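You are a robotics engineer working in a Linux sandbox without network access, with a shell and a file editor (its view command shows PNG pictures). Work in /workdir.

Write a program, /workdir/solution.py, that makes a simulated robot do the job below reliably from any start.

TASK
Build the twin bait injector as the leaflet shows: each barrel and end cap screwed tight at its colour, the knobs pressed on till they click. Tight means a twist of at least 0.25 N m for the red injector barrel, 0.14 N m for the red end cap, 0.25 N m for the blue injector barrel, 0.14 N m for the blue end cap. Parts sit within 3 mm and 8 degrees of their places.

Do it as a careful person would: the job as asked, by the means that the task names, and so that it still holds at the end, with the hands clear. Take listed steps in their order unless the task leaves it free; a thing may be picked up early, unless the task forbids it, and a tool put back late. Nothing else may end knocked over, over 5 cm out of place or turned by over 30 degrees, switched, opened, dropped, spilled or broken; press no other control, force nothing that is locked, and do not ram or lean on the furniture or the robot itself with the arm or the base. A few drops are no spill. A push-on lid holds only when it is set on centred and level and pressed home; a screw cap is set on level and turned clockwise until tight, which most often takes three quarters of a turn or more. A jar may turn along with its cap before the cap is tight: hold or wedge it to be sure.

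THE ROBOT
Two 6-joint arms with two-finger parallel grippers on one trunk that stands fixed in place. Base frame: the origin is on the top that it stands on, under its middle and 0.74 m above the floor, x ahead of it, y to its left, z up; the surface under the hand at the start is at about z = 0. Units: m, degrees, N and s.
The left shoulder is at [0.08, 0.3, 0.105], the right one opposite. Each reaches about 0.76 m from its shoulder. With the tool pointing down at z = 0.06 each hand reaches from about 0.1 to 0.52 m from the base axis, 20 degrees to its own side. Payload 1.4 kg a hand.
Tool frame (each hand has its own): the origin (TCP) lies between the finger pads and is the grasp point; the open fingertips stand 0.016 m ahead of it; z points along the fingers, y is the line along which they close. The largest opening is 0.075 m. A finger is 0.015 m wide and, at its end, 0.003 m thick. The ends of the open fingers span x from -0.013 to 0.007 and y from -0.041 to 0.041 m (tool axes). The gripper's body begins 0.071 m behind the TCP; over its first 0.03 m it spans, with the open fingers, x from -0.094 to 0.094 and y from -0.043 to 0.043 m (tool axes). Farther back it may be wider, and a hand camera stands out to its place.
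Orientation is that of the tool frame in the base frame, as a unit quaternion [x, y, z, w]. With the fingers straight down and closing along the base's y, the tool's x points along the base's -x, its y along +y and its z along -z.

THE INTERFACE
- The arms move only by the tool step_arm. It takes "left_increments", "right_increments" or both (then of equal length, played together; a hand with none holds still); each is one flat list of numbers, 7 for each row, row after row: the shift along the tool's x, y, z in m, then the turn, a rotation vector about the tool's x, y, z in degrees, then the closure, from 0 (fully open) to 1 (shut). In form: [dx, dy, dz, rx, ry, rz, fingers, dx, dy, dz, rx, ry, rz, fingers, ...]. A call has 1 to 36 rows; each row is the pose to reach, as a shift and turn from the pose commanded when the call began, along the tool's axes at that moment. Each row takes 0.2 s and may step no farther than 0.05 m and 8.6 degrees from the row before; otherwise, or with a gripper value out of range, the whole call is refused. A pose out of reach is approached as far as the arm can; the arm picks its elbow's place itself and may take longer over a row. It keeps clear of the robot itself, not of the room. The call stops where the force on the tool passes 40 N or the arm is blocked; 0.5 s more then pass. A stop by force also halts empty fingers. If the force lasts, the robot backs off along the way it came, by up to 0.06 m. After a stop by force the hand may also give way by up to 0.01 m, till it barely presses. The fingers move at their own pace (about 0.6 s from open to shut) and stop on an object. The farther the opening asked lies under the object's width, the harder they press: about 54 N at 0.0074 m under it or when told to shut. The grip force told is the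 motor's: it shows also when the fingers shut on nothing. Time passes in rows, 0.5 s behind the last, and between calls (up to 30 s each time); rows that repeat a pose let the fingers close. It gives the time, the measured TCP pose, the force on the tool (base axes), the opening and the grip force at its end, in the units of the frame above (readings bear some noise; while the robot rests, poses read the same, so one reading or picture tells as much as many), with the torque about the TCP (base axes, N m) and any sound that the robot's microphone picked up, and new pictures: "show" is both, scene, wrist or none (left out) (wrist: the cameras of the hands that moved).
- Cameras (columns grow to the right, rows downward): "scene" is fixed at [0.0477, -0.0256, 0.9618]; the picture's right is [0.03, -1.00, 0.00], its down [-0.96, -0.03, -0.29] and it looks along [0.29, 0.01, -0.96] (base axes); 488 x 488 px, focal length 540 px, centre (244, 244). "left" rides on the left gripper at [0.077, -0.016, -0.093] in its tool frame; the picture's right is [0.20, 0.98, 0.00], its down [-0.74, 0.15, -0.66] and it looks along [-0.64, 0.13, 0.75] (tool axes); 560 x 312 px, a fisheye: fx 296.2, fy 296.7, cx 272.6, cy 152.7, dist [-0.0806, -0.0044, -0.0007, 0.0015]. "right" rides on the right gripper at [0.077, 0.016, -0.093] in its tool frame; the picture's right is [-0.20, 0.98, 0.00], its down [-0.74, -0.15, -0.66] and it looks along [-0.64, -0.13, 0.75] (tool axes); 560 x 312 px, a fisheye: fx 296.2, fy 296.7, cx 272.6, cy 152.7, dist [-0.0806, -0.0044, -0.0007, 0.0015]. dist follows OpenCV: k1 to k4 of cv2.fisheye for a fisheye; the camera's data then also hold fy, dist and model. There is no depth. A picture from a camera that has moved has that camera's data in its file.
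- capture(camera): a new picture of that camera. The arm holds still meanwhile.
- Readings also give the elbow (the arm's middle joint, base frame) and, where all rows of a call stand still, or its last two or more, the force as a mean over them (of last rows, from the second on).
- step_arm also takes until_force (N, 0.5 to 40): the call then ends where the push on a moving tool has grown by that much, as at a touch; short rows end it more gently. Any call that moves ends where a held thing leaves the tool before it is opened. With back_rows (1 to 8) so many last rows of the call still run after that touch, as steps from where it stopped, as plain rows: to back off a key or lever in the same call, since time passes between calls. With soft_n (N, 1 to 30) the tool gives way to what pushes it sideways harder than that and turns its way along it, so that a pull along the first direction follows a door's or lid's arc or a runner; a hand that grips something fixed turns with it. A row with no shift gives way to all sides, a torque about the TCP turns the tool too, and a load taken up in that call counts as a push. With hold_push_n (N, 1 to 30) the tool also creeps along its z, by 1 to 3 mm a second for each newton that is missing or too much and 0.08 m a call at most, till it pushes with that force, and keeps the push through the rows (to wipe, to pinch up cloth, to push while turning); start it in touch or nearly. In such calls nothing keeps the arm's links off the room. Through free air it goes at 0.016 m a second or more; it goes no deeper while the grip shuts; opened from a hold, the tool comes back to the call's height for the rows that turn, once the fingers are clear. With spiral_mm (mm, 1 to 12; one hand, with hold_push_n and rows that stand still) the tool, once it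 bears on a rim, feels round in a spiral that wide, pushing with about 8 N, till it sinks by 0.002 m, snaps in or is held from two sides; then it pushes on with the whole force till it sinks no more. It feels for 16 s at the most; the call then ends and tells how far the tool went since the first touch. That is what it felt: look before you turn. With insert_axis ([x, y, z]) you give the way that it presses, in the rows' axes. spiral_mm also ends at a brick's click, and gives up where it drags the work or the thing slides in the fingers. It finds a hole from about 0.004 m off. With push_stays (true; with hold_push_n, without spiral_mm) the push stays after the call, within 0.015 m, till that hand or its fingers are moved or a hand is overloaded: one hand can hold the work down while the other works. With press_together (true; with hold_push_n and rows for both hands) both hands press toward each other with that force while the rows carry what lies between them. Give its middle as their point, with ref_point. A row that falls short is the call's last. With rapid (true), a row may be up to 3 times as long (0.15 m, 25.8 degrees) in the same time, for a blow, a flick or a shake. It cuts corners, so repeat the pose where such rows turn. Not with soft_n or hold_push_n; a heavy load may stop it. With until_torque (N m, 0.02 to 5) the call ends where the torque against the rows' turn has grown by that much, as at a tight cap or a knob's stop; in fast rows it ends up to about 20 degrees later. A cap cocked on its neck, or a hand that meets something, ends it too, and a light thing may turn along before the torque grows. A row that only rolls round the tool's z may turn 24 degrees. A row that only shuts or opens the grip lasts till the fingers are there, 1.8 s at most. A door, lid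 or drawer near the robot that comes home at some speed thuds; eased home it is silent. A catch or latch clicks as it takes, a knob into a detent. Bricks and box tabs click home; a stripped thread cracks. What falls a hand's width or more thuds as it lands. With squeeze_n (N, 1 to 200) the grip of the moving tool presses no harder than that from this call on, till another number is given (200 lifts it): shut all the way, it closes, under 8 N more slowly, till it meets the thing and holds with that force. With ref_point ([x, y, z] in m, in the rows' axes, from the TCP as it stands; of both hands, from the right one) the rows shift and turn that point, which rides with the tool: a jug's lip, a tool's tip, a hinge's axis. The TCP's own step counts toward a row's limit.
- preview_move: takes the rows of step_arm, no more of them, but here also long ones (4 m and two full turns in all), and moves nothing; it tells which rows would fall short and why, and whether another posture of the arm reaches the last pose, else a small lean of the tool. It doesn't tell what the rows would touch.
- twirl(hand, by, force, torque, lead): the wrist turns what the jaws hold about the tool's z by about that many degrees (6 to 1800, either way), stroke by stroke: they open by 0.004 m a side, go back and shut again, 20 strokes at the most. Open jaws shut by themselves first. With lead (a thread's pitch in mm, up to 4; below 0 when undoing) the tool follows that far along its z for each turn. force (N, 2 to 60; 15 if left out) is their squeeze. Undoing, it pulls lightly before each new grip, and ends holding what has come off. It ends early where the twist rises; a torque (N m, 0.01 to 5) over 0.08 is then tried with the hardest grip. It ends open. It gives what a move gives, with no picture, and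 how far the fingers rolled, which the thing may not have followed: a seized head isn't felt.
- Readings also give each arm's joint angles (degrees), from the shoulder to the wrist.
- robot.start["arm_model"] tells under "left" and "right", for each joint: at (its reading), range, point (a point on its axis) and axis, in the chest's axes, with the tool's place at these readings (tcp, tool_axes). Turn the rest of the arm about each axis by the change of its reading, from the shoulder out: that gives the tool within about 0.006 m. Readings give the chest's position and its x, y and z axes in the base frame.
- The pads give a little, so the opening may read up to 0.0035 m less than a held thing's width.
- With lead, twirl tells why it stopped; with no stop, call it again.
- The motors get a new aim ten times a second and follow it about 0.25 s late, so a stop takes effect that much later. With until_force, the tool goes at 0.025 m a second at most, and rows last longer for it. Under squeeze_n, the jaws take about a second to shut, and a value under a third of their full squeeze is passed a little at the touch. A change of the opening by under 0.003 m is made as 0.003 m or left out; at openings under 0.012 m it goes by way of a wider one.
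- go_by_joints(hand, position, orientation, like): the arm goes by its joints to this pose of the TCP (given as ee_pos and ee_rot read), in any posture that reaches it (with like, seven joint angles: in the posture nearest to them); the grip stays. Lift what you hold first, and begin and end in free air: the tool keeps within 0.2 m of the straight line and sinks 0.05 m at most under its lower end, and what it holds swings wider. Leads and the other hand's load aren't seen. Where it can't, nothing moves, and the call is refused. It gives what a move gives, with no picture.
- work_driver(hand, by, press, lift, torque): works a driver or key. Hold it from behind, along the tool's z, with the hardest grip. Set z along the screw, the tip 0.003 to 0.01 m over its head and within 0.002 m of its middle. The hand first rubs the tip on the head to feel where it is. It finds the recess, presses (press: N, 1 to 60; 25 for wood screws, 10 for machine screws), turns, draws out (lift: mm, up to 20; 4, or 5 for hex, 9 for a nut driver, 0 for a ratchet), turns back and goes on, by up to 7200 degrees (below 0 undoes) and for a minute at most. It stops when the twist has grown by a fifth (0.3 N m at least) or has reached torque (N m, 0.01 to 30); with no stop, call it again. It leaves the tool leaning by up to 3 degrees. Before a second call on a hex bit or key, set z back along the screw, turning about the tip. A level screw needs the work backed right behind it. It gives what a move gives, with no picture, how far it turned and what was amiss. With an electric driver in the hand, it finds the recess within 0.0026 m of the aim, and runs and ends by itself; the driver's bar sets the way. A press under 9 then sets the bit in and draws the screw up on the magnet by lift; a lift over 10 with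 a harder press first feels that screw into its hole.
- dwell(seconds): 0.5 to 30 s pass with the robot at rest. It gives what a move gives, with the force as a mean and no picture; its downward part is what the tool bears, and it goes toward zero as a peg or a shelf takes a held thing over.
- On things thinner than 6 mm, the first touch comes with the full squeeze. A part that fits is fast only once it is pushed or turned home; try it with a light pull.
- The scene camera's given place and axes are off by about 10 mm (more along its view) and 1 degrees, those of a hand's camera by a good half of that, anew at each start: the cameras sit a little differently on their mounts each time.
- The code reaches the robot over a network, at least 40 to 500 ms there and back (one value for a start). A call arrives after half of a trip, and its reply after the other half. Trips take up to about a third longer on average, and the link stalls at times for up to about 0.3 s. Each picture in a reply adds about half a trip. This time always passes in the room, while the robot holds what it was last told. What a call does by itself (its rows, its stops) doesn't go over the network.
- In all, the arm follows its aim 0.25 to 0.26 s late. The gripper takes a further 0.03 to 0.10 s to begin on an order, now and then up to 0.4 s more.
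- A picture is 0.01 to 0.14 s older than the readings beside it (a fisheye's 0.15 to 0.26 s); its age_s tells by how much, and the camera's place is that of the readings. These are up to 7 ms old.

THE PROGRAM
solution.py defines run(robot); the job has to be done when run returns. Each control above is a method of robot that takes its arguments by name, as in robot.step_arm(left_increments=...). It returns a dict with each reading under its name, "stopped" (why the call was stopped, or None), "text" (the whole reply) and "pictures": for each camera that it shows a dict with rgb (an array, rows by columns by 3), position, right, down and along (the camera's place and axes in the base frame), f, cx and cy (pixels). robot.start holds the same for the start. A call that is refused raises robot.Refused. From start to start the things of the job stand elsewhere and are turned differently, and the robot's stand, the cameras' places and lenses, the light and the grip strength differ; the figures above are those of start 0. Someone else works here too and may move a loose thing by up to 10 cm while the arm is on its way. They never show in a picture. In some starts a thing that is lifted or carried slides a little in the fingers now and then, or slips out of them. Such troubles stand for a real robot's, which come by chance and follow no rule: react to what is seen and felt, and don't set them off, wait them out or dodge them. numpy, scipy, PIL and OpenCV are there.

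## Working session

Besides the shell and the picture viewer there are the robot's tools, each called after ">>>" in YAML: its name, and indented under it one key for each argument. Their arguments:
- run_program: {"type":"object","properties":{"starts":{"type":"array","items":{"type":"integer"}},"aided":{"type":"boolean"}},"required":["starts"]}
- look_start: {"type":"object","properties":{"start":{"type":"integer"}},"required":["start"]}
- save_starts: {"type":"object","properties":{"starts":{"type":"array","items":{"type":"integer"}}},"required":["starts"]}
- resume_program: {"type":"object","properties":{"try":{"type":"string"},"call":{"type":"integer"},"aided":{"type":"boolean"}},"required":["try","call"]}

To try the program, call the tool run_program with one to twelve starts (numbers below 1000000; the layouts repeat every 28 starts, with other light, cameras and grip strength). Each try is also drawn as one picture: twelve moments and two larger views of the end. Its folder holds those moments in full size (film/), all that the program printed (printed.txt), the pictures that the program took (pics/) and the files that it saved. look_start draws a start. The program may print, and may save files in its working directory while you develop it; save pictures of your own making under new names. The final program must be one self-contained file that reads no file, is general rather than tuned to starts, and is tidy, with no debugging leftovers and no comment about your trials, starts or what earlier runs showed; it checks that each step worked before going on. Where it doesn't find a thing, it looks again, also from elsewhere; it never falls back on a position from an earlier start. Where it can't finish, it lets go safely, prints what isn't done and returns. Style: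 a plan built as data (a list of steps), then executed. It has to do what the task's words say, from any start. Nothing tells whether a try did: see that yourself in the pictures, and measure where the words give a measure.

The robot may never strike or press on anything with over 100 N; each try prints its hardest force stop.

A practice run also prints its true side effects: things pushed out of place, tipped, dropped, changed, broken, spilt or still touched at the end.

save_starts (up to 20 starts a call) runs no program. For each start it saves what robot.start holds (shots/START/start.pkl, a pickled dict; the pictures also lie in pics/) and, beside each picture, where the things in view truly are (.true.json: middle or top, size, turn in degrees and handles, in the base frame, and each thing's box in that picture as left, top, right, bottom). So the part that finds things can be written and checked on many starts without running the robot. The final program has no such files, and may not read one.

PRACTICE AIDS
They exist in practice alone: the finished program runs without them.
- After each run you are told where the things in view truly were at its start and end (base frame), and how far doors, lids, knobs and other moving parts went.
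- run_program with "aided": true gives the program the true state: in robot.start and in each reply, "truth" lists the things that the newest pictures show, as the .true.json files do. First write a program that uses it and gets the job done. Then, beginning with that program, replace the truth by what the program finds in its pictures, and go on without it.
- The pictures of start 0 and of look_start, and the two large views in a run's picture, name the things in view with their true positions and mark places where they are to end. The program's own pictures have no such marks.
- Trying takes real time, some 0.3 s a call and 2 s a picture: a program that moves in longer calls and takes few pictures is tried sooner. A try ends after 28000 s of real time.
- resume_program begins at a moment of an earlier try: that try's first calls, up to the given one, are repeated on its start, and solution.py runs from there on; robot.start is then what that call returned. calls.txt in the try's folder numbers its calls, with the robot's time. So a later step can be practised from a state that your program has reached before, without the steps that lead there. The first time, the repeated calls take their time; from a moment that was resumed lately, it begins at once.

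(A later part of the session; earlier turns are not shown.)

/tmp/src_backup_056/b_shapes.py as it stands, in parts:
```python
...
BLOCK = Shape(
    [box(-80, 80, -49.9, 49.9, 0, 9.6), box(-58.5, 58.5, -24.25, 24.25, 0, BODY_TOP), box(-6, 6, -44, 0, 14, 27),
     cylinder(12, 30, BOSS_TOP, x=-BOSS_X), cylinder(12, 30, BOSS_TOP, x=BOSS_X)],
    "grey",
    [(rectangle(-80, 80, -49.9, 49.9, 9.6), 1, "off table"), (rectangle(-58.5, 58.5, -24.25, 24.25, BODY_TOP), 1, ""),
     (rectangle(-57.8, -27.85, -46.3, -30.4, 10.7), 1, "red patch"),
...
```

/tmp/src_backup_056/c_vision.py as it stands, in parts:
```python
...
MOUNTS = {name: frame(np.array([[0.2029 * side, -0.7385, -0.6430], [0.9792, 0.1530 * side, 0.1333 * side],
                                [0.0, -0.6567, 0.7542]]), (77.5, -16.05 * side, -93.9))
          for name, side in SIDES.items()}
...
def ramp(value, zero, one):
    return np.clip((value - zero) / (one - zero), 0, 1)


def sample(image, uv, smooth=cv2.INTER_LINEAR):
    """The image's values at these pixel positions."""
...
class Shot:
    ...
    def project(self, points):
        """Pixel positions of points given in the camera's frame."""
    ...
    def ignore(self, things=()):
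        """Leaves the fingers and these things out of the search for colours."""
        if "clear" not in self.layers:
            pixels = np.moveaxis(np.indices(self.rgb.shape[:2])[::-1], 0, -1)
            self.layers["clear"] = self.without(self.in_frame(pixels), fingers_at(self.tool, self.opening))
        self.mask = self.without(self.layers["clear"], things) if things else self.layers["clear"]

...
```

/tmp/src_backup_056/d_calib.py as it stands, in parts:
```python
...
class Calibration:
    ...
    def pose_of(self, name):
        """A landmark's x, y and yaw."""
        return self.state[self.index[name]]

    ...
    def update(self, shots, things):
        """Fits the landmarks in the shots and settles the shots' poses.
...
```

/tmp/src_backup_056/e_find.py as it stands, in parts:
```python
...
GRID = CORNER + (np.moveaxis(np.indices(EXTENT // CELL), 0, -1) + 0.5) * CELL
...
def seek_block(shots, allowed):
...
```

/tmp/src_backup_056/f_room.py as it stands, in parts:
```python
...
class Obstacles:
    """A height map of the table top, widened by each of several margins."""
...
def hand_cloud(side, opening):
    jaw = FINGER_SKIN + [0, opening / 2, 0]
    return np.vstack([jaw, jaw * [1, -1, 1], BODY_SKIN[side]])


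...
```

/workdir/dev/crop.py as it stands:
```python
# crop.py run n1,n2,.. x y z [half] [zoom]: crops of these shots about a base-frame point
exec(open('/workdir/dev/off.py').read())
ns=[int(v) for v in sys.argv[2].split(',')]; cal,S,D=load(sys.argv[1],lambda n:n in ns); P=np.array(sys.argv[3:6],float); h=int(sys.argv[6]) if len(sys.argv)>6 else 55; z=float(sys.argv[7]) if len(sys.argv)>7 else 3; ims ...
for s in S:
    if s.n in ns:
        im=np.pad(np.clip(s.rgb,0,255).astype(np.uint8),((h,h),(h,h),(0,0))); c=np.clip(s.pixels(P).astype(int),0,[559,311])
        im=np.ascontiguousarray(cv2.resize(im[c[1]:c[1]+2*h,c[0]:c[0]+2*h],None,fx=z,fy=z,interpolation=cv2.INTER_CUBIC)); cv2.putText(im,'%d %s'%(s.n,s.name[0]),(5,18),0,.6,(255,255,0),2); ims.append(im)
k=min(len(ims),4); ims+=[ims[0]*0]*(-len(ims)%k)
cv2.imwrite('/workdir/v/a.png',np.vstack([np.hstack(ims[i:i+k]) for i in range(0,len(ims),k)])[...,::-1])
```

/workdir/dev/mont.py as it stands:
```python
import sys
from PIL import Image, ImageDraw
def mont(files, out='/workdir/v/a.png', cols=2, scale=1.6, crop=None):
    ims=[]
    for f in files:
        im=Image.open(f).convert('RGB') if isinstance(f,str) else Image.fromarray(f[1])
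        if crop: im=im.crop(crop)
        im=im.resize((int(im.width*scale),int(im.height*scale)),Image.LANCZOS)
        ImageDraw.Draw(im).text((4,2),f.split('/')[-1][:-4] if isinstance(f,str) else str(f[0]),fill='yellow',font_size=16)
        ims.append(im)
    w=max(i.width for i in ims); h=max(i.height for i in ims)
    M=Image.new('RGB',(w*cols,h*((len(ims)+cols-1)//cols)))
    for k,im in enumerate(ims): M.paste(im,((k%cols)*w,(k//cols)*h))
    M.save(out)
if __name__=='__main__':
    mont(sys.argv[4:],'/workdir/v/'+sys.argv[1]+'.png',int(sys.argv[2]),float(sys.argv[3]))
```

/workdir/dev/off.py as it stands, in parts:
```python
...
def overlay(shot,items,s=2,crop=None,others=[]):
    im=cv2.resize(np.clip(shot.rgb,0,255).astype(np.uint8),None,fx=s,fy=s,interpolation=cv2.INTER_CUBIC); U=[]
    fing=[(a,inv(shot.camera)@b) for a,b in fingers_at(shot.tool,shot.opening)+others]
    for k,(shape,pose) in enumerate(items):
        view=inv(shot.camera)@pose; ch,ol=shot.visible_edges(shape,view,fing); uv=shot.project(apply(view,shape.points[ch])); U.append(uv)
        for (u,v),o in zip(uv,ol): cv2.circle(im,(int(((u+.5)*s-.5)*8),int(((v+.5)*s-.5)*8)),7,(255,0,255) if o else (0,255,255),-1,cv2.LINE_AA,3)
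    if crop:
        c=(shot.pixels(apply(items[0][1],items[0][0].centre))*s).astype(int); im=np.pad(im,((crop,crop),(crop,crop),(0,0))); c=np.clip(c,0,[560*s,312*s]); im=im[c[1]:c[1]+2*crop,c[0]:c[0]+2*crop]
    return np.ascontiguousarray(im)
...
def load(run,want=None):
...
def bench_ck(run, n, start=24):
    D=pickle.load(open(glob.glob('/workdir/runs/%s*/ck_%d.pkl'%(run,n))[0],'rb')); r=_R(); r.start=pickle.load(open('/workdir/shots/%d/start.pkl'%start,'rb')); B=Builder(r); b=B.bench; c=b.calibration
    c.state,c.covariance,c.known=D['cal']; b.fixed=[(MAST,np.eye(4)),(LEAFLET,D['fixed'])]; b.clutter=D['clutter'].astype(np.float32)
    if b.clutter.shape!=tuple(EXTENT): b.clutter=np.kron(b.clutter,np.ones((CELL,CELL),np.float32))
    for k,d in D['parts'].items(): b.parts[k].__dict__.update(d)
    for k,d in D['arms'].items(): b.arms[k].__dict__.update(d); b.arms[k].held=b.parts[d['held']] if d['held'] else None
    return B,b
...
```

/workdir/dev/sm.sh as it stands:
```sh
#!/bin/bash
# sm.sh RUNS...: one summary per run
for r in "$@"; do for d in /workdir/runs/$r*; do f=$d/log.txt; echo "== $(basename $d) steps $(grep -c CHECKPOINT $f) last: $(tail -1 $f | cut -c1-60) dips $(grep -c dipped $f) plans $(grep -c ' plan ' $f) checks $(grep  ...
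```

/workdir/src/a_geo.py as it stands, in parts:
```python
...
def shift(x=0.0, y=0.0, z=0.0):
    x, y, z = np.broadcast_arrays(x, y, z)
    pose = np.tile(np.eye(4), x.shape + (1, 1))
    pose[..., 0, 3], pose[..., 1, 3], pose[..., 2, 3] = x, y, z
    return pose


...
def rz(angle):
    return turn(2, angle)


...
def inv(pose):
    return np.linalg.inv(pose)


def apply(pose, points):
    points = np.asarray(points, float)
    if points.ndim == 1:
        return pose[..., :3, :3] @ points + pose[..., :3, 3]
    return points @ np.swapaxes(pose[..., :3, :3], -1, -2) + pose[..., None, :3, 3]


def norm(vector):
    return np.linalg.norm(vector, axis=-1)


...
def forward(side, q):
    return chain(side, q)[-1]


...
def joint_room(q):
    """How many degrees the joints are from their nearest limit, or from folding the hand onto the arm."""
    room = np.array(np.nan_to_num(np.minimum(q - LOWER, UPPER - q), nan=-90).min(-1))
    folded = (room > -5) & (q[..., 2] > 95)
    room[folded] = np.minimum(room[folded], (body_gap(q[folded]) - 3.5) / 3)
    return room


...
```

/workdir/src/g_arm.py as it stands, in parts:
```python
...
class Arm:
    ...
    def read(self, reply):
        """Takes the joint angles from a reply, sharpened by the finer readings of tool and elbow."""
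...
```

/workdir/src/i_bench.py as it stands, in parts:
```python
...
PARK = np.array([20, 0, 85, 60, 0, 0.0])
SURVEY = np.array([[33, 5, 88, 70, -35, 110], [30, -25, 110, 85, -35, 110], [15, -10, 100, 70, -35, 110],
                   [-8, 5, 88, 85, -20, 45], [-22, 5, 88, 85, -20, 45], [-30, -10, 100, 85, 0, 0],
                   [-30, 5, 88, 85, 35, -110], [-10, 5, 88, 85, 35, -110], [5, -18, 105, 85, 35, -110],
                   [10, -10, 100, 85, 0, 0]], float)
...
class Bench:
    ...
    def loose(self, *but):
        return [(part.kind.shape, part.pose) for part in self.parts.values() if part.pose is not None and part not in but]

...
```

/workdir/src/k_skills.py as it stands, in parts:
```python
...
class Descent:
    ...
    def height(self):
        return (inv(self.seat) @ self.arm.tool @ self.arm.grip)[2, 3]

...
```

>>> run_program:
  starts: [1,4,6,7]
  aided: true

```text
start 1: the program ran to its end; ended at 2870 s after 1091 calls; force stops 0; side effects: none; picture: runs/057_start1/film.png
truly, at the start (base frame, m): blending block middle [0.33, 0.043, 0.024], turned -82.0 degrees; nozzle insert middle [0.24, 0.418, 0.01], turned 76.0 degrees; seal ring middle [0.321, 0.368, 0.023], turned -90.0 degrees; plunger rod middle [0.444, 0.292, 0.067], turned -90.0 degrees; barrel brace middle [0.264, 0.33, 0.024], turned -90.0 degrees; nozzle insert middle [0.234, -0.094, 0.01], turned 145.0 degrees; seal ring middle [0.301, -0.236, 0.023], turned -92.0 degrees; plunger rod middle [0.427, -0.165, 0.067], turned -92.0 degrees; link bar middle [0.246, -0.195, 0.024], turned -92.0 degrees; red injector barrel middle [0.528, 0.374, 0.019], turned -13.0 degrees; red end cap middle [0.374, 0.411, 0.018], turned 81.0 degrees; push knob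 middle [0.428, 0.23, 0.011], turned 169.0 degrees; blue injector barrel middle [0.42, -0.34, 0.019], turned -103.0 degrees; blue end cap middle [0.362, -0.238, 0.02], turned -92.0 degrees; push knob middle [0.351, -0.148, 0.023], turned 4.0 degrees; injector parts board middle [0.356, 0.33, 0.012], turned -90.0 degrees
truly, at the end (base frame, m): blending block middle [0.235, 0.042, 0.024], turned -90.0 degrees; seal ring middle [0.235, 0.076, 0.036], turned -179.0 degrees; plunger rod middle [0.235, 0.076, 0.112], turned -142.0 degrees; barrel brace middle [0.234, 0.042, 0.084], turned 90.0 degrees; seal ring middle [0.235, 0.008, 0.036], turned -71.0 degrees; plunger rod middle [0.236, 0.008, 0.112], turned -43.0 degrees; link bar middle [0.235, 0.041, 0.153], turned -90.0 degrees; red injector barrel middle [0.235, 0.076, 0.08], turned 41.0 degrees; red end cap middle [0.235, 0.076, 0.121], turned -61.0 degrees; push knob middle [0.235, 0.076, 0.168], turned -164.0 degrees; blue injector barrel middle [0.235, 0.008, 0.08], turned -93.0 degrees; blue end cap middle [0.235, 0.008, 0.121], turned -57.0 degrees; push knob middle [0.236, 0.008, 0.168], turned 82.0 degrees; injector parts board middle [0.356, 0.33, 0.012], turned -90.0 degrees; blue t-shirt middle [0.354, 0.587, 0.03], its own corners (two of the hem, then the upper outer ends) [[0.388, 0.7, 0.003], [0.296, 0.592, 0.002], [0.311, 0.578, 0.014], [0.428, 0.626, 0.001]], the middle of its top edge [0.325, 0.524, 0.005], 19% lying open; injector parts board middle [0.338, -0.199, 0.012], turned -92.0 degrees
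solution.py:930: RuntimeWarning: overflow encountered in multiply
  return cv2.distanceTransform((self.height(GRID) < height).astype(np.uint8), cv2.DIST_L2, 5) * CELL
fit red barrel: stopped in row 8 (left hand): the held thing left the tool; the commanded pose is now the measured one
screw blue cap: the blue cap was not gripped for turning
The injector is built.

start 4: the program ran to its end; ended at 2469 s after 1105 calls; force stops 0; side effects: none; picture: runs/057_start4/film.png
truly, at the start (base frame, m): blending block middle [0.336, -0.161, 0.024], turned -97.0 degrees; nozzle insert middle [0.352, 0.136, 0.022], turned -166.0 degrees; seal ring middle [0.311, 0.165, 0.023], turned -91.0 degrees; plunger rod middle [0.432, 0.087, 0.067], turned -91.0 degrees; barrel brace middle [0.253, 0.129, 0.024], turned -91.0 degrees; nozzle insert middle [0.321, -0.286, 0.01], turned -151.0 degrees; seal ring middle [0.339, -0.463, 0.023], turned -80.0 degrees; plunger rod middle [0.447, -0.367, 0.067], turned -80.0 degrees; link bar middle [0.276, -0.436, 0.024], turned -80.0 degrees; red injector barrel middle [0.424, 0.254, 0.019], turned 49.0 degrees; red end cap middle [0.322, 0.226, 0.008], turned -58.0 degrees; push knob middle [0.4, 0.14, 0.023], turned -169.0 degrees; blue injector barrel middle [0.46, -0.442, 0.055], turned -80.0 degrees; blue end cap middle [0.399, -0.452, 0.02], turned -80.0 degrees; push knob middle [0.369, -0.393, 0.023], turned 55.0 degrees; blue t-shirt middle [0.354, 0.387, 0.03], its own corners (two of the hem, then the upper outer ends) [[0.388, 0.5, 0.003], [0.296, 0.392, 0.002], [0.311, 0.378, 0.014], [0.429, 0.426, 0.001]], the middle of its top edge [0.325, 0.324, 0.005], 19% lying open
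truly, at the end (base frame, m): blending block middle [0.221, -0.042, 0.024], turned -91.0 degrees; nozzle insert middle [0.352, 0.136, 0.022], turned -166.0 degrees; seal ring middle [0.311, 0.165, 0.023], turned -91.0 degrees; plunger rod middle [0.432, 0.087, 0.067], turned -91.0 degrees; barrel brace middle [0.253, 0.129, 0.024], turned -91.0 degrees; nozzle insert middle [0.321, -0.286, 0.01], turned -151.0 degrees; seal ring middle [0.339, -0.463, 0.023], turned -80.0 degrees; plunger rod middle [0.447, -0.367, 0.067], turned -80.0 degrees; link bar middle [0.276, -0.436, 0.024], turned -80.0 degrees; red injector barrel middle [0.424, 0.254, 0.019], turned 49.0 degrees; red end cap middle [0.322, 0.226, 0.008], turned -58.0 degrees; push knob middle [0.4, 0.14, 0.023], turned -169.0 degrees; blue injector barrel middle [0.46, -0.442, 0.055], turned -80.0 degrees; blue end cap middle [0.399, -0.452, 0.02], turned -80.0 degrees; push knob middle [0.369, -0.393, 0.023], turned 55.0 degrees; blue t-shirt middle [0.354, 0.387, 0.03], its own corners (two of the hem, then the upper outer ends) [[0.388, 0.5, 0.003], [0.296, 0.392, 0.002], [0.311, 0.378, 0.014], [0.429, 0.426, 0.001]], the middle of its top edge [0.325, 0.324, 0.005], 19% lying open
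solution.py:930: RuntimeWarning: overflow encountered in multiply
  return cv2.distanceTransform((self.height(GRID) < height).astype(np.uint8), cv2.DIST_L2, 5) * CELL
bring block: the block is not where it was
fit insert at red: the block was not found
fit insert at red: the insert at red was not found
fit insert at red: the insert at red was not found
fit insert at red: the block was not found
fit insert at red: the block was not found
fit insert at red: the insert at red was not found
Not done: fit insert at red; fit insert at blue; fit ring at red; fit ring at blue; fit red barrel; screw red barrel; fit blue barrel; screw blue barrel; fit brace; fit rod at red; fit rod at blue; fit red cap; screw red cap; fit blue cap; screw blue cap; fit link; fit knob at red; fit knob at blue; clear hands

start 6: the program ran to its end; ended at 604 s after 272 calls; force stops 0; side effects: none; picture: runs/057_start6/film.png
truly, at the start (base frame, m): blending block middle [0.405, 0.052, 0.024], turned 142.0 degrees; nozzle insert middle [0.334, 0.314, 0.022], turned 174.0 degrees; seal ring middle [0.321, 0.366, 0.023], turned -85.0 degrees; plunger rod middle [0.45, 0.3, 0.067], turned -85.0 degrees; barrel brace middle [0.267, 0.323, 0.024], turned -85.0 degrees; nozzle insert middle [0.227, -0.094, 0.01], turned 87.0 degrees; seal ring middle [0.28, -0.267, 0.023], turned -86.0 degrees; plunger rod middle [0.397, -0.183, 0.067], turned -86.0 degrees; link bar middle [0.22, -0.233, 0.024], turned -86.0 degrees; red injector barrel middle [0.501, 0.499, 0.019], turned -101.0 degrees; red end cap middle [0.382, 0.37, 0.02], turned -85.0 degrees; push knob middle [0.385, 0.211, 0.011], turned -96.0 degrees; blue injector barrel middle [0.412, -0.293, 0.031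], turned 165.0 degrees; blue end cap middle [0.341, -0.263, 0.02], turned -86.0 degrees; push knob middle [0.423, -0.086, 0.011], turned 34.0 degrees; injector parts board middle [0.359, 0.331, 0.012], turned -85.0 degrees
truly, at the end (base frame, m): blending block middle [0.405, 0.052, 0.024], turned 142.0 degrees; nozzle insert middle [0.334, 0.314, 0.022], turned 174.0 degrees; seal ring middle [0.321, 0.366, 0.023], turned -85.0 degrees; plunger rod middle [0.45, 0.3, 0.067], turned -85.0 degrees; barrel brace middle [0.267, 0.323, 0.024], turned -85.0 degrees; nozzle insert middle [0.227, -0.094, 0.01], turned 87.0 degrees; seal ring middle [0.28, -0.267, 0.023], turned -86.0 degrees; plunger rod middle [0.397, -0.183, 0.067], turned -86.0 degrees; link bar middle [0.22, -0.233, 0.024], turned -86.0 degrees; red injector barrel middle [0.501, 0.499, 0.019], turned -101.0 degrees; red end cap middle [0.382, 0.37, 0.02], turned -85.0 degrees; push knob middle [0.385, 0.211, 0.011], turned -96.0 degrees; blue injector barrel middle [0.412, -0.293, 0.031], turned 165.0 degrees; blue end cap middle [0.341, -0.263, 0.02], turned -86.0 degrees; push knob middle [0.423, -0.086, 0.011], turned 34.0 degrees; injector parts board middle [0.359, 0.331, 0.012], turned -85.0 degrees
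solution.py:930: RuntimeWarning: overflow encountered in multiply
  return cv2.distanceTransform((self.height(GRID) < height).astype(np.uint8), cv2.DIST_L2, 5) * CELL
bring block: no way to move the block was found
bring block: no way to move the block was found
bring block: no way to move the block was found
bring block: no way to move the block was found
bring block: no way to move the block was found
bring block: no way to move the block was found
Not done: bring block; fit insert at red; fit insert at blue; fit ring at red; fit ring at blue; fit red barrel; screw red barrel; fit blue barrel; screw blue barrel; fit brace; fit rod at red; fit rod at blue; fit red cap; screw red cap; fit blue cap; screw blue cap; fit link; fit knob at red; fit knob at blue; clear hands

start 7: the program ran to its end; ended at 594 s after 272 calls; force stops 0; side effects: none; picture: runs/057_start7/film.png
truly, at the start (base frame, m): blending block middle [0.375, -0.001, 0.024], turned -172.0 degrees; nozzle insert middle [0.334, 0.216, 0.022], turned 136.0 degrees; seal ring middle [0.332, 0.263, 0.023], turned -93.0 degrees; plunger rod middle [0.451, 0.181, 0.067], turned -93.0 degrees; barrel brace middle [0.273, 0.229, 0.024], turned -93.0 degrees; nozzle insert middle [0.334, -0.392, 0.01], turned -157.0 degrees; seal ring middle [0.278, -0.303, 0.023], turned -94.0 degrees; plunger rod middle [0.406, -0.235, 0.067], turned -94.0 degrees; link bar middle [0.224, -0.261, 0.024], turned -94.0 degrees; red injector barrel middle [0.455, 0.327, 0.023], turned 29.0 degrees; red end cap middle [0.32, 0.322, 0.008], turned -18.0 degrees; push knob middle [0.393, 0.148, 0.023], turned -105.0 degrees; blue injector barrel middle [0.401, -0.311, 0.055], turned -94.0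 degrees; blue end cap middle [0.339, -0.307, 0.02], turned -94.0 degrees; push knob middle [0.313, -0.174, 0.012], turned 16.0 degrees; injector parts board middle [0.365, 0.223, 0.012], turned -93.0 degrees
truly, at the end (base frame, m): blending block middle [0.375, -0.001, 0.024], turned -172.0 degrees; nozzle insert middle [0.334, 0.216, 0.022], turned 136.0 degrees; seal ring middle [0.332, 0.263, 0.023], turned -93.0 degrees; plunger rod middle [0.451, 0.181, 0.067], turned -93.0 degrees; barrel brace middle [0.273, 0.229, 0.024], turned -93.0 degrees; nozzle insert middle [0.334, -0.392, 0.01], turned -157.0 degrees; seal ring middle [0.278, -0.303, 0.023], turned -94.0 degrees; plunger rod middle [0.406, -0.235, 0.067], turned -94.0 degrees; link bar middle [0.224, -0.261, 0.024], turned -94.0 degrees; red injector barrel middle [0.455, 0.327, 0.023], turned 29.0 degrees; red end cap middle [0.32, 0.322, 0.008], turned -18.0 degrees; push knob middle [0.393, 0.148, 0.023], turned -105.0 degrees; blue injector barrel middle [0.401, -0.311, 0.055], turned -94.0 degrees; blue end cap middle [0.339, -0.307, 0.02], turned -94.0 degrees; push knob middle [0.313, -0.174, 0.012], turned 16.0 degrees; blue t-shirt middle [0.354, 0.487, 0.03], its own corners (two of the hem, then the upper outer ends) [[0.388, 0.6, 0.003], [0.296, 0.492, 0.002], [0.311, 0.478, 0.014], [0.429, 0.526, 0.001]], the middle of its top edge [0.325, 0.424, 0.005], 19% lying open
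solution.py:930: RuntimeWarning: overflow encountered in multiply
  return cv2.distanceTransform((self.height(GRID) < height).astype(np.uint8), cv2.DIST_L2, 5) * CELL
bring block: out of the right arm's reach
bring block: out of the right arm's reach
bring block: out of the right arm's reach
bring block: out of the right arm's reach
bring block: out of the right arm's reach
bring block: out of the right arm's reach
Not done: bring block; fit insert at red; fit insert at blue; fit ring at red; fit ring at blue; fit red barrel; screw red barrel; fit blue barrel; screw blue barrel; fit brace; fit rod at red; fit rod at blue; fit red cap; screw red cap; fit blue cap; screw blue cap; fit link; fit knob at red; fit knob at blue; clear hands
```

```bash
cd /workdir; dev/sm.sh 057 058 059 060
```

```text
== 057_start1 steps 22 last: 1091  2869  158 CHECKPOINT 1091 clear hands dips 14 plans 20 checks 19
 197   540   57 TROUBLE fit red barrel Slip('stopped in row 8 (left hand): the held thing left the tool; the commanded pose is now the measured one') 
 799  2161  138 TROUBLE screw blue cap Failure('the blue cap was not gripped for turning') 
== 057_start4 steps 2 last: 1101  2458  276 TROUBLE fit insert at red Failure('the inser dips 0 plans 0 checks 0
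  61   150   30 TROUBLE bring block Failure('the block is not where it was') 
 154   343   53 TROUBLE fit insert at red Failure('the block was not found') 
 390   885  112 TROUBLE fit insert at red Failure('the insert at red was not found') 
 634  1418  158 TROUBLE fit insert at red Failure('the insert at red was not found') 
 727  1615  185 TROUBLE fit insert at red Failure('the block was not found') 
 865  1932  228 TROUBLE fit insert at red Failure('the block was not found') 
1101  2458  276 TROUBLE fit insert at red Failure('the insert at red was not found') 
== 057_start6 steps 1 last:  270   596   57 TROUBLE bring block NoWay('no way to move th dips 0 plans 0 checks 0
  50    99   27 TROUBLE bring block NoWay('no way to move the block was found') 
  94   215   35 TROUBLE bring block NoWay('no way to move the block was found') 
 138   311   40 TROUBLE bring block NoWay('no way to move the block was found') 
 182   406   45 TROUBLE bring block NoWay('no way to move the block was found') 
 226   500   51 TROUBLE bring block NoWay('no way to move the block was found') 
 270   596   57 TROUBLE bring block NoWay('no way to move the block was found') 
== 057_start7 steps 1 last:  270   588   47 TROUBLE bring block NoWay("out of the right  dips 0 plans 0 checks 0
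  50   100   28 TROUBLE bring block NoWay("out of the right arm's reach") 
  94   215   33 TROUBLE bring block NoWay("out of the right arm's reach") 
 138   310   37 TROUBLE bring block NoWay("out of the right arm's reach") 
 182   402   40 TROUBLE bring block NoWay("out of the right arm's reach") 
 226   495   44 TROUBLE bring block NoWay("out of the right arm's reach") 
 270   588   47 TROUBLE bring block NoWay("out of the right arm's reach") 
== 058* steps  last:  dips  plans  checks 
== 059* steps  last:  dips  plans  checks 
== 060* steps  last:  dips  plans  checks grep: /workdir/runs/058*/log.txt: No such file or directory
tail: cannot open '/workdir/runs/058*/log.txt' for reading: No such file or directory
grep: /workdir/runs/058*/log.txt: No such file or directory
grep: /workdir/runs/058*/log.txt: No such file or directory
grep: /workdir/runs/058*/log.txt: No such file or directory
grep: /workdir/runs/058*/log.txt: No such file or directory
grep: /workdir/runs/058*/log.txt: No such file or directory
grep: /workdir/runs/059*/log.txt: No such file or directory
tail: cannot open '/workdir/runs/059*/log.txt' for reading: No such file or directory
grep: /workdir/runs/059*/log.txt: No such file or directory
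grep: /workdir/runs/059*/log.txt: No such file or directory
grep: /workdir/runs/059*/log.txt: No such file or directory
grep: /workdir/runs/059*/log.txt: No such file or directory
grep: /workdir/runs/059*/log.txt: No such file or directory
grep: /workdir/runs/060*/log.txt: No such file or directory
tail: cannot open '/workdir/runs/060*/log.txt' for reading: No such file or directory
grep: /workdir/runs/060*/log.txt: No such file or directory
grep: /workdir/runs/060*/log.txt: No such file or directory
grep: /workdir/runs/060*/log.txt: No such file or directory
grep: /workdir/runs/060*/log.txt: No such file or directory
grep: /workdir/runs/060*/log.txt: No such file or directory
```

```bash
cd /workdir; for s in 1 4 6 7; do d=runs/057_start$s; echo $s $(ls $d/pics/*.png | wc -l) $(stat -c %y $d/pics/*.png | sort | sed -n '1p;$p' | cut -c12-19) $(stat -c %y $d/ck_*.pkl | sort | sed -n '1p;$p' | cut -c12-19); done; grep -c . runs/057_start1/calls.txt; awk '{print $4}' runs/057_start1/calls.txt | sort | uniq -c; cat dev/tplan.py | head -30; grep -v settle runs/057_start4/log.txt | sed -n 1,22p | cut -c1-170
```

```text
1 299 00:00:00 00:00:00 04:27:19 05:21:39
4 508 00:00:00 00:00:00 04:27:13 04:29:38
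6 125 00:00:00 00:00:00 04:27:15 04:27:15
7 125 00:00:00 00:00:00 04:27:17 04:27:17
1091
    296 capture
     12 go_by_joints
    783 step_arm
exec(open('/workdir/dev/off.py').read())
from layouts import truth
use('prof')
def log(*a): pass
def fake(s,moved=True):
    b=Bench.__new__(Bench); cal=b.calibration=Calibration(); b.parts=parts_list(); b.fixed=[(MAST,np.eye(4))]; b.clutter=np.zeros(EXTENT,np.float32); b.arms={}
    for n in SIDES:
        a=Arm.__new__(Arm); a.name,a.side,a.calibration,a.held=n,SIDES[n],cal,None; b.arms[n]=a
    T=[t for t in truth(s) if 'size' in t]; rng=np.random.default_rng(s)
    for t in T:
        c=np.array(t['centre'])*1000; n=t['name']
        if 'block' in n: cal.set_landmark('block',*c[:2],t['yaw'],(1,1,1))
        if 'brace' in n or 'link' in n: P=shift(*c[:2])@rz(t['yaw'])@shift(y=92); cal.set_landmark('left board' if 'brace' in n else 'right board',*P[:2,3],t['yaw'],(1,1,1))
    if len(cal.known)<3: return None
    for p in b.parts.values():
        ts=sorted([t for t in T if KINDS.get(kind_of(t['name'])) is p.kind],key=lambda t:-t['centre'][1]*SIDES[p.side])
        if not ts: continue
        t=ts[0]; way=t['yaw']+(90*rng.choice([-1,1]) if p.kind.round else 0)
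        p.pose=shift(*np.array(t['centre'])*1000)@rz(way)@ry(t['tilt'])@shift(*-p.kind.shape.centre)
    if moved: cal.set_landmark('block',200,0,-90,(1,1,1))
    return b
ORDER=['insert at red','insert at blue','ring at red','ring at blue','red barrel','blue barrel','brace','rod at red','rod at blue','red cap','blue cap','link','knob at red','knob at blue']
if __name__=='__main__':
  for k,K in KINDS.items(): print(k,len(grip_options(K)[0]),end='; ')
  for s in map(int,sys.argv[1:]):
    b=fake(s); print('\nstart',s)
    if b is None: continue
    for n in ORDER:
        p=b.parts[n]; o='  %-14s t%3.0f'%(n,angle_between(p.pose[:3,2],UP))
        for it in range(4):
   0     0    2 STEP look around
  50    94   29 CHECKPOINT 50 look around
  50    94   29 STEP bring block
  50    94   29 block right [ 338.71 -155.17  264.04] [225. -45. -90.] 24.0
  52   126   29   look {'block': 0.79} [ 339.   -154.84  264.05]
  58   146   30   set down [-6.82  2.98 -1.8   0.02 -1.41 -0.45]
  61   150   30   look {'block': 0.36, 'left board': 0.69} [225. -45. -90.]
  61   150   30 TROUBLE bring block Failure('the block is not where it was') 
 107   244   33 STEP bring block
 107   244   33 CHECKPOINT 107 bring block
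 107   244   33 STEP fit insert at red
 109   251   34   look {'left board': 1.0} [222.36 -40.78 -90.09]
 111   256   34   look {'left board': 1.0} [222.37 -40.74 -90.09]
 111   256   35 inspect insert at red 2 0.17 0.16 [347.69 136.08  35.52] 148.52 68.71
 154   343   53 TROUBLE fit insert at red Failure('the block was not found') 
 198   445   65 STEP fit insert at red
 200   460   65   look {'left board': 1.0} [222.97 -39.82 270.26]
 202   465   66   look {'left board': 1.0} [222.98 -39.81 270.26]
 202   465   66 inspect insert at red 2 0.24 0.16 [345.55 139.04  35.63] 149.92 0.58
 247   562   75   look {'left board': 1.0} [223.03 -39.75 270.28]
 249   568   75   look {'left board': 0.92} [223.07 -39.8  270.28]
 249   568   76 inspect insert at red 2 0.22 0.19 [342.88 142.05  35.47] 141.17 -23.67
```

```bash
cd /workdir; d=runs/057_start1; for f in $(ls -tr $d/ck_*.pkl); do n=${f##*_}; n=${n%.pkl}; echo -n "$n $(head -$n $d/calls.txt | grep -c capture) $(stat -c %y $f | cut -c12-19); "; done; echo; for s in 4 6 7; do stat -c %y runs/057_start$s/log.txt | cut -c12-19; done; nproc; python3 dev/crop.py 057_start4 61,109,111,200 350 136 22 60 2.5; python3 - <<'EOF'
import cv2,glob
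import numpy as np
exec(open('/workdir/dev/off.py').read())
cal,S,D=load('057_start4',lambda n:n in (52,61))
ims=[overlay(s,[(BLOCK,shift(*p[:2])@rz(p[2]))],1)[...,::-1] for s,p in zip(S,[(339,-154.84,264.05),(225,-45,-90)])]
a=cv2.imread('v/a.png'); b=np.hstack(ims); W=max(a.shape[1],b.shape[1]); cv2.imwrite('v/a.png',np.vstack([np.pad(x,((0,0),(0,W-x.shape[1]),(0,0))) for x in (a,b)]))
EOF
```

```text
50 22 04:27:19; 60 24 04:28:03; 91 34 04:29:39; 121 44 04:31:00; 152 54 04:32:51; 182 64 04:34:15; 355 118 04:42:16; 412 127 04:45:05; 465 142 04:47:08; 526 151 04:50:39; 557 161 04:52:01; 586 171 04:53:21; 623 181 04:55:25; 665 193 04:58:40; 749 208 05:04:28; 789 220 05:07:02; 849 245 05:09:41; 983 265 05:16:34; 1016 276 05:18:12; 1052 286 05:19:52; 1087 296 05:21:34; 1091 296 05:21:39; 
05:03:30
04:35:07
04:34:43
2
```

View /workdir/v/a.png

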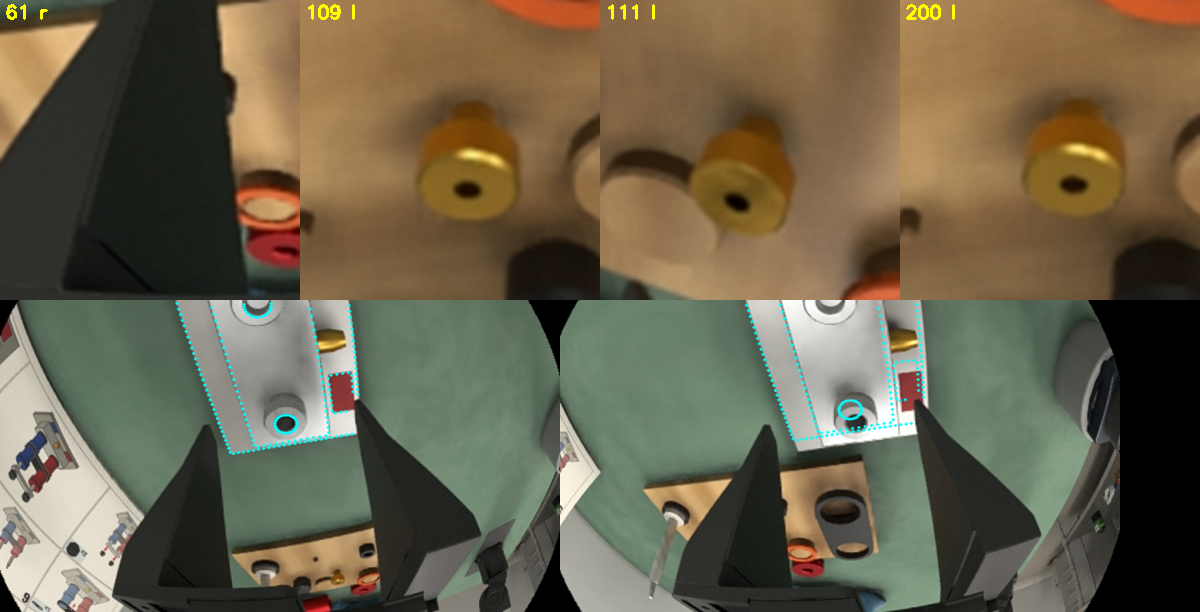

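```bash
cd /workdir; sed -n '/^def seek_block/,/^def seek_board/p' src/e_find.py; grep -n "^BLOCK = \|^BLOCK_MARKS" -A5 src/b_shapes.py | cut -c1-190; cat > /tmp/t.py <<'EOF'
exec(open('/workdir/dev/off.py').read())
B,b=bench_ck('057_start4',107,4)
_,S,D=load('057_start4',lambda n:112<n<156); print([s.n for s in S])
sh=b.calibration.update(S,b.loose()); print([(s.n,n[:7],round(v,2)) for (s,n),v in sh.items() if n=='block'], b.calibration.pose_of('block'))
ims=[overlay(s,[(BLOCK,b.block)],1.5,150) for (s,n),v in sh.items() if n=='block'][:4]
cv2.imwrite('v/a.png',np.hstack(ims)[...,::-1])
for s in S: s.ignore()
print(seek_block(S,Obstacles(b.fixed, 0 * b.clutter).height(GRID, 16) == 0))
EOF
python3 /tmp/t.py
```

```text
def seek_block(shots, allowed):
    base = rectangle(-80, 80, -50, 50, 0)
    return best_placement(shots, [
        ("grey", 33, 0.25, rectangle(-56, 56, -22, 22, 0), None),
        ("table", 10, -0.5, base, None),
        ("red patch", 10, 0.25, rectangle(-56, -30, -45, -32, 0), None),
        ("blue patch", 10, 0.25, rectangle(30, 56, -45, -32, 0), None),
        ("table", 10, 0.25, rectangle(-100, 100, -70, 70, 0), base * 1.1)], allowed)


def seek_board(shots, allowed, side):
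87:BLOCK = Shape(
88-    [box(-80, 80, -49.9, 49.9, 0, 9.6), box(-58.5, 58.5, -24.25, 24.25, 0, BODY_TOP), box(-6, 6, -44, 0, 14, 27),
89-     cylinder(12, 30, BOSS_TOP, x=-BOSS_X), cylinder(12, 30, BOSS_TOP, x=BOSS_X)],
90-    "grey",
91-    [(rectangle(-80, 80, -49.9, 49.9, 9.6), 1, "off table"), (rectangle(-58.5, 58.5, -24.25, 24.25, BODY_TOP), 1, ""),
92-     (rectangle(-57.8, -27.85, -46.3, -30.4, 10.7), 1, "red patch"),
--
115:BLOCK_MARKS = [Shape([box(-6, 6, -44, -24, 14, 27)], "brass", edged=0),
116-               Shape([box(-58, -28, -46, -30, 9, 11)], "red", edged=0), Shape([box(28, 58, -46, -30, 9, 11)], "blue", edged=0)]
117-SOCKETS = {name: sockets_shape(side) for name, side in SIDES.items()}
118-CARD = np.array([(0, 210, 0), (0, -210, 0), (150, -210, 280), (150, 210, 280)], float)
119-LEAFLET = Shape([np.vstack([CARD, CARD[:2] + [205, 0, 0]])], "off table", [(CARD, 1, "off table")], edged=0, spacing=10.0)
120-MAST = Shape([cylinder(60, 0, 600), box(-20, 120, 240, 360, 0, 150), box(-20, 120, -360, -240, 0, 150)], edged=0)
[114, 116, 118, 120, 122, 124, 126, 128, 130, 132, 135, 137, 139, 141, 143, 145, 147, 149, 151, 153]
[(124, 'block', np.float64(0.83))] [222.8  -40.72 -90.08]Traceback (most recent call last):
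  File "/tmp/t.py", line 5, in <module>
    ims=[overlay(s,[(BLOCK,b.block)],1.5,150) for (s,n),v in sh.items() if n=='block'][:4]
         ~~~~~~~^^^^^^^^^^^^^^^^^^^^^^^^^^^^^
  File "<string>", line 12, in overlay
TypeError: slice indices must be integers or None or have an __index__ method
```

View /workdir/v/a.png

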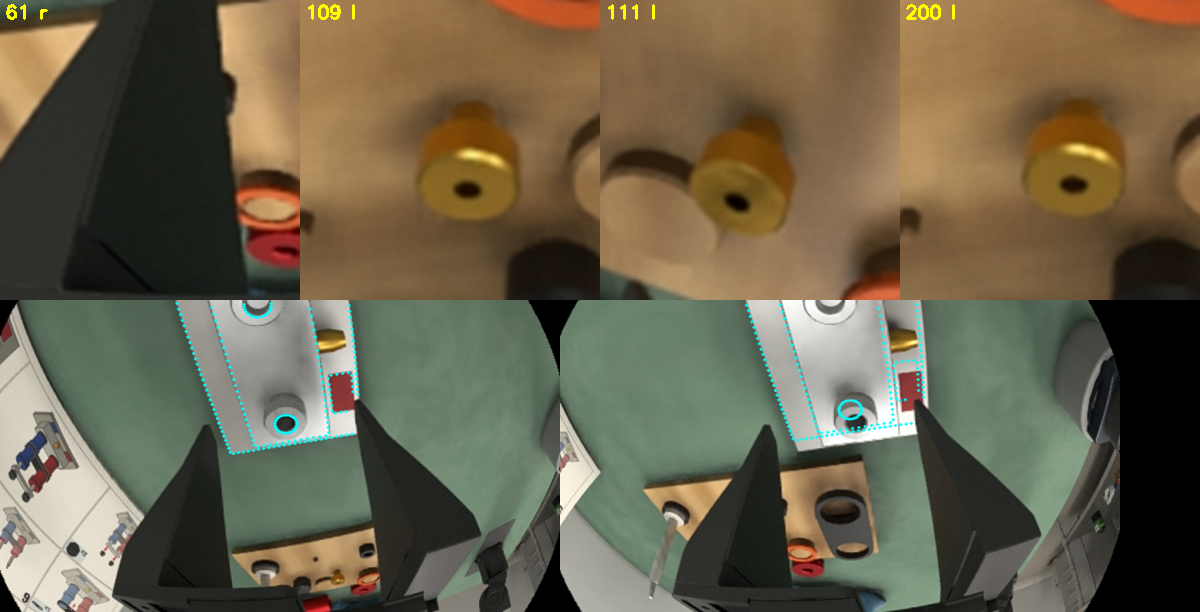

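```bash
cd /workdir; sed -i 's/c=np.clip(c,0,\[560\*s,312\*s\]);/c=np.clip(c,0,[560*s,312*s]).astype(int);/' dev/off.py; cat > dev/cover2.py <<'EOF'
exec(open('/workdir/dev/off.py').read())
_,S,D=load('057_start4',lambda n:n==124); s=S[0]; s.ignore(); rng=np.random.default_rng(0)
X,Y=np.meshgrid(np.arange(100,600,15),np.arange(-615,616,15),indexing='ij'); P=np.dstack([X,Y,0*X+15]).reshape(-1,3)
W=((norm(P[:,:2]-[60,300])>75)&(norm(P[:,:2]-[60,-300])>75))*(1+2*((np.abs(P[:,1])<160)&(P[:,0]<360)))*np.where((P[:,0]>520)&(np.abs(P[:,1])<200),0,1)
def qual(q):
    T=forward(1,q)@MOUNTS['left']; c=apply(inv(T),P); v=sample(s.mask,s.project(c))*(c[...,2]>0); d=norm(c); steep=(T[...,2,3][...,None]-15)/d
    v=v*np.clip((330/d)**2,0,1)*(d<480)*ramp(steep,.45,.65); return v
def both(v): return v+v.reshape(v.shape[:-1]+X.shape)[...,::-1].reshape(v.shape)
Q=np.column_stack([rng.choice(np.arange(*r),9000) for r in ((-50,40,5),(-45,16,5),(65,125,5),(55,86,5),(-50,51,5),(-110,111,10))]).astype(float)
H=apply(forward(1,Q),hand_cloud(1,75)[::7]); ok=(H[...,2].min(1)>208)&(H[...,1].min(1)>20)&(H[...,0].max(1)<470)&(H[...,1].max(1)<500)&(joint_room(Q)>2.9)
Q=Q[ok]; V=np.array([both(qual(q)) for q in Q],np.float32); print(len(Q))
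f=lambda t:((1-np.exp(-t/1.2))*W).sum(-1)/W.sum()
ch=[]
for k in range(9): ch.append(np.argmax(f(V[ch].sum(0)+V)))
for it in range(3):
  for k in range(9): ch[k]=np.argmax(f(V[ch[:k]+ch[k+1:]].sum(0)+V))
import itertools
R=Q[ch]; cost=lambda a,b:(np.abs(a-b)*[2,2,2,1,1,.6]).max(); C=[[cost(a,b) for b in [*R,PARK]] for a in [*R,PARK]]
o=min(itertools.permutations(range(9)),key=lambda o:sum(C[a][b] for a,b in zip((9,)+o,o+(9,)))); R=R[list(o)]; print(R.astype(int).tolist())
path=np.concatenate([np.linspace(a,b,12) for a,b in zip([PARK,*R],[*R,PARK])]); H=apply(forward(1,path),hand_cloud(1,75)); print(H.min((0,1)),H.max((0,1)))
ims=[]
for q in (SURVEY,SURVEY-[0,0,9,0,0,0],R):
    t=both(qual(q)).sum(0); print(f(t)); ims.append(cv2.resize(np.uint8(np.clip(t.reshape(X.shape)[::-1,::-1]*70,0,255)),None,fx=5,fy=5,interpolation=0))
cv2.imwrite('v/a.png',np.hstack([np.pad(i,3,constant_values=255) for i in ims]))
EOF
python3 dev/cover2.py
```

```text
4303
[[0, 5, 90, 80, 40, -80], [-5, 5, 90, 85, 45, -90], [-5, 5, 90, 85, 45, -90], [-15, -25, 115, 85, 40, -110], [-45, -30, 115, 80, 30, -110], [-10, -15, 110, 55, -40, 90], [10, -30, 115, 80, -30, 110], [10, -15, 110, 75, -40, 100], [15, 0, 95, 75, -50, 60]]
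[104.71  82.05 148.37] [459.59 497.84 436.47]
0.8775977826650755
0.7523442503650184
0.9136354356028171
```

View /workdir/v/a.png

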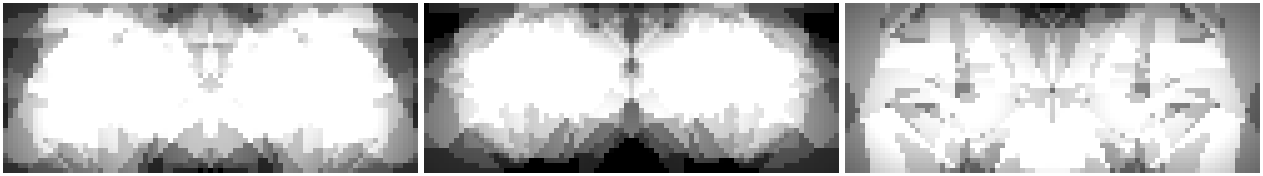

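```bash
cd /workdir; ls; wc -l src/*.py; ls dev; ls runs | tail -20; free -m; nproc
```

```text
dev
pics
runs
shots
solution.py
src
start0
v
   202 src/a_geo.py
   186 src/b_shapes.py
   220 src/c_vision.py
   155 src/d_calib.py
   125 src/e_find.py
    61 src/f_room.py
   246 src/g_arm.py
   187 src/h_parts.py
   288 src/i_bench.py
   212 src/j_grips.py
   117 src/k_skills.py
   389 src/l_builder.py
    70 src/m_plan.py
  2458 total
blockfit.py
blockfit2.py
build.sh
cal1.py
cover.py
cover2.py
crop.py
crops.py
dims.py
dims2.py
e1.py
e10.py
e11.py
e12.py
e13.py
e14.py
e15.py
e16.py
e17.py
e18.py
e19.py
e2.py
e20.py
e21.py
e22.py
e23.py
e24.py
e25.py
e3.py
e4.py
e5.py
e6.py
e7.py
e8.py
e9.py
ed.py
exp_base.py
fingerfit.py
h20.py
kin0.py
kinfit.py
layouts.py
lg.sh
logwrap.py
mk.py
mont.py
noise.py
off.py
plot.py
prof.py
rec.py
selfc.py
selfc2.py
sm.sh
stiff.py
tclose.py
tplan.py
tsurvey.py
util.py
vis0.py
vk.py
vpart.py
vs.py
w1.py
w2.py
041_start24
042_start24
043_start24
044_start24
045_start24
046_start24
047_start24
048_start24
049_start24
050_start24
051_start24
052_start24
053_start24
054_start24
055_start24
056_start24
057_start1
057_start4
057_start6
057_start7
               total        used        free      shared  buff/cache   available
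Mem:            3987         351        3579          13         284        3635
Swap:              0           0           0
2
```

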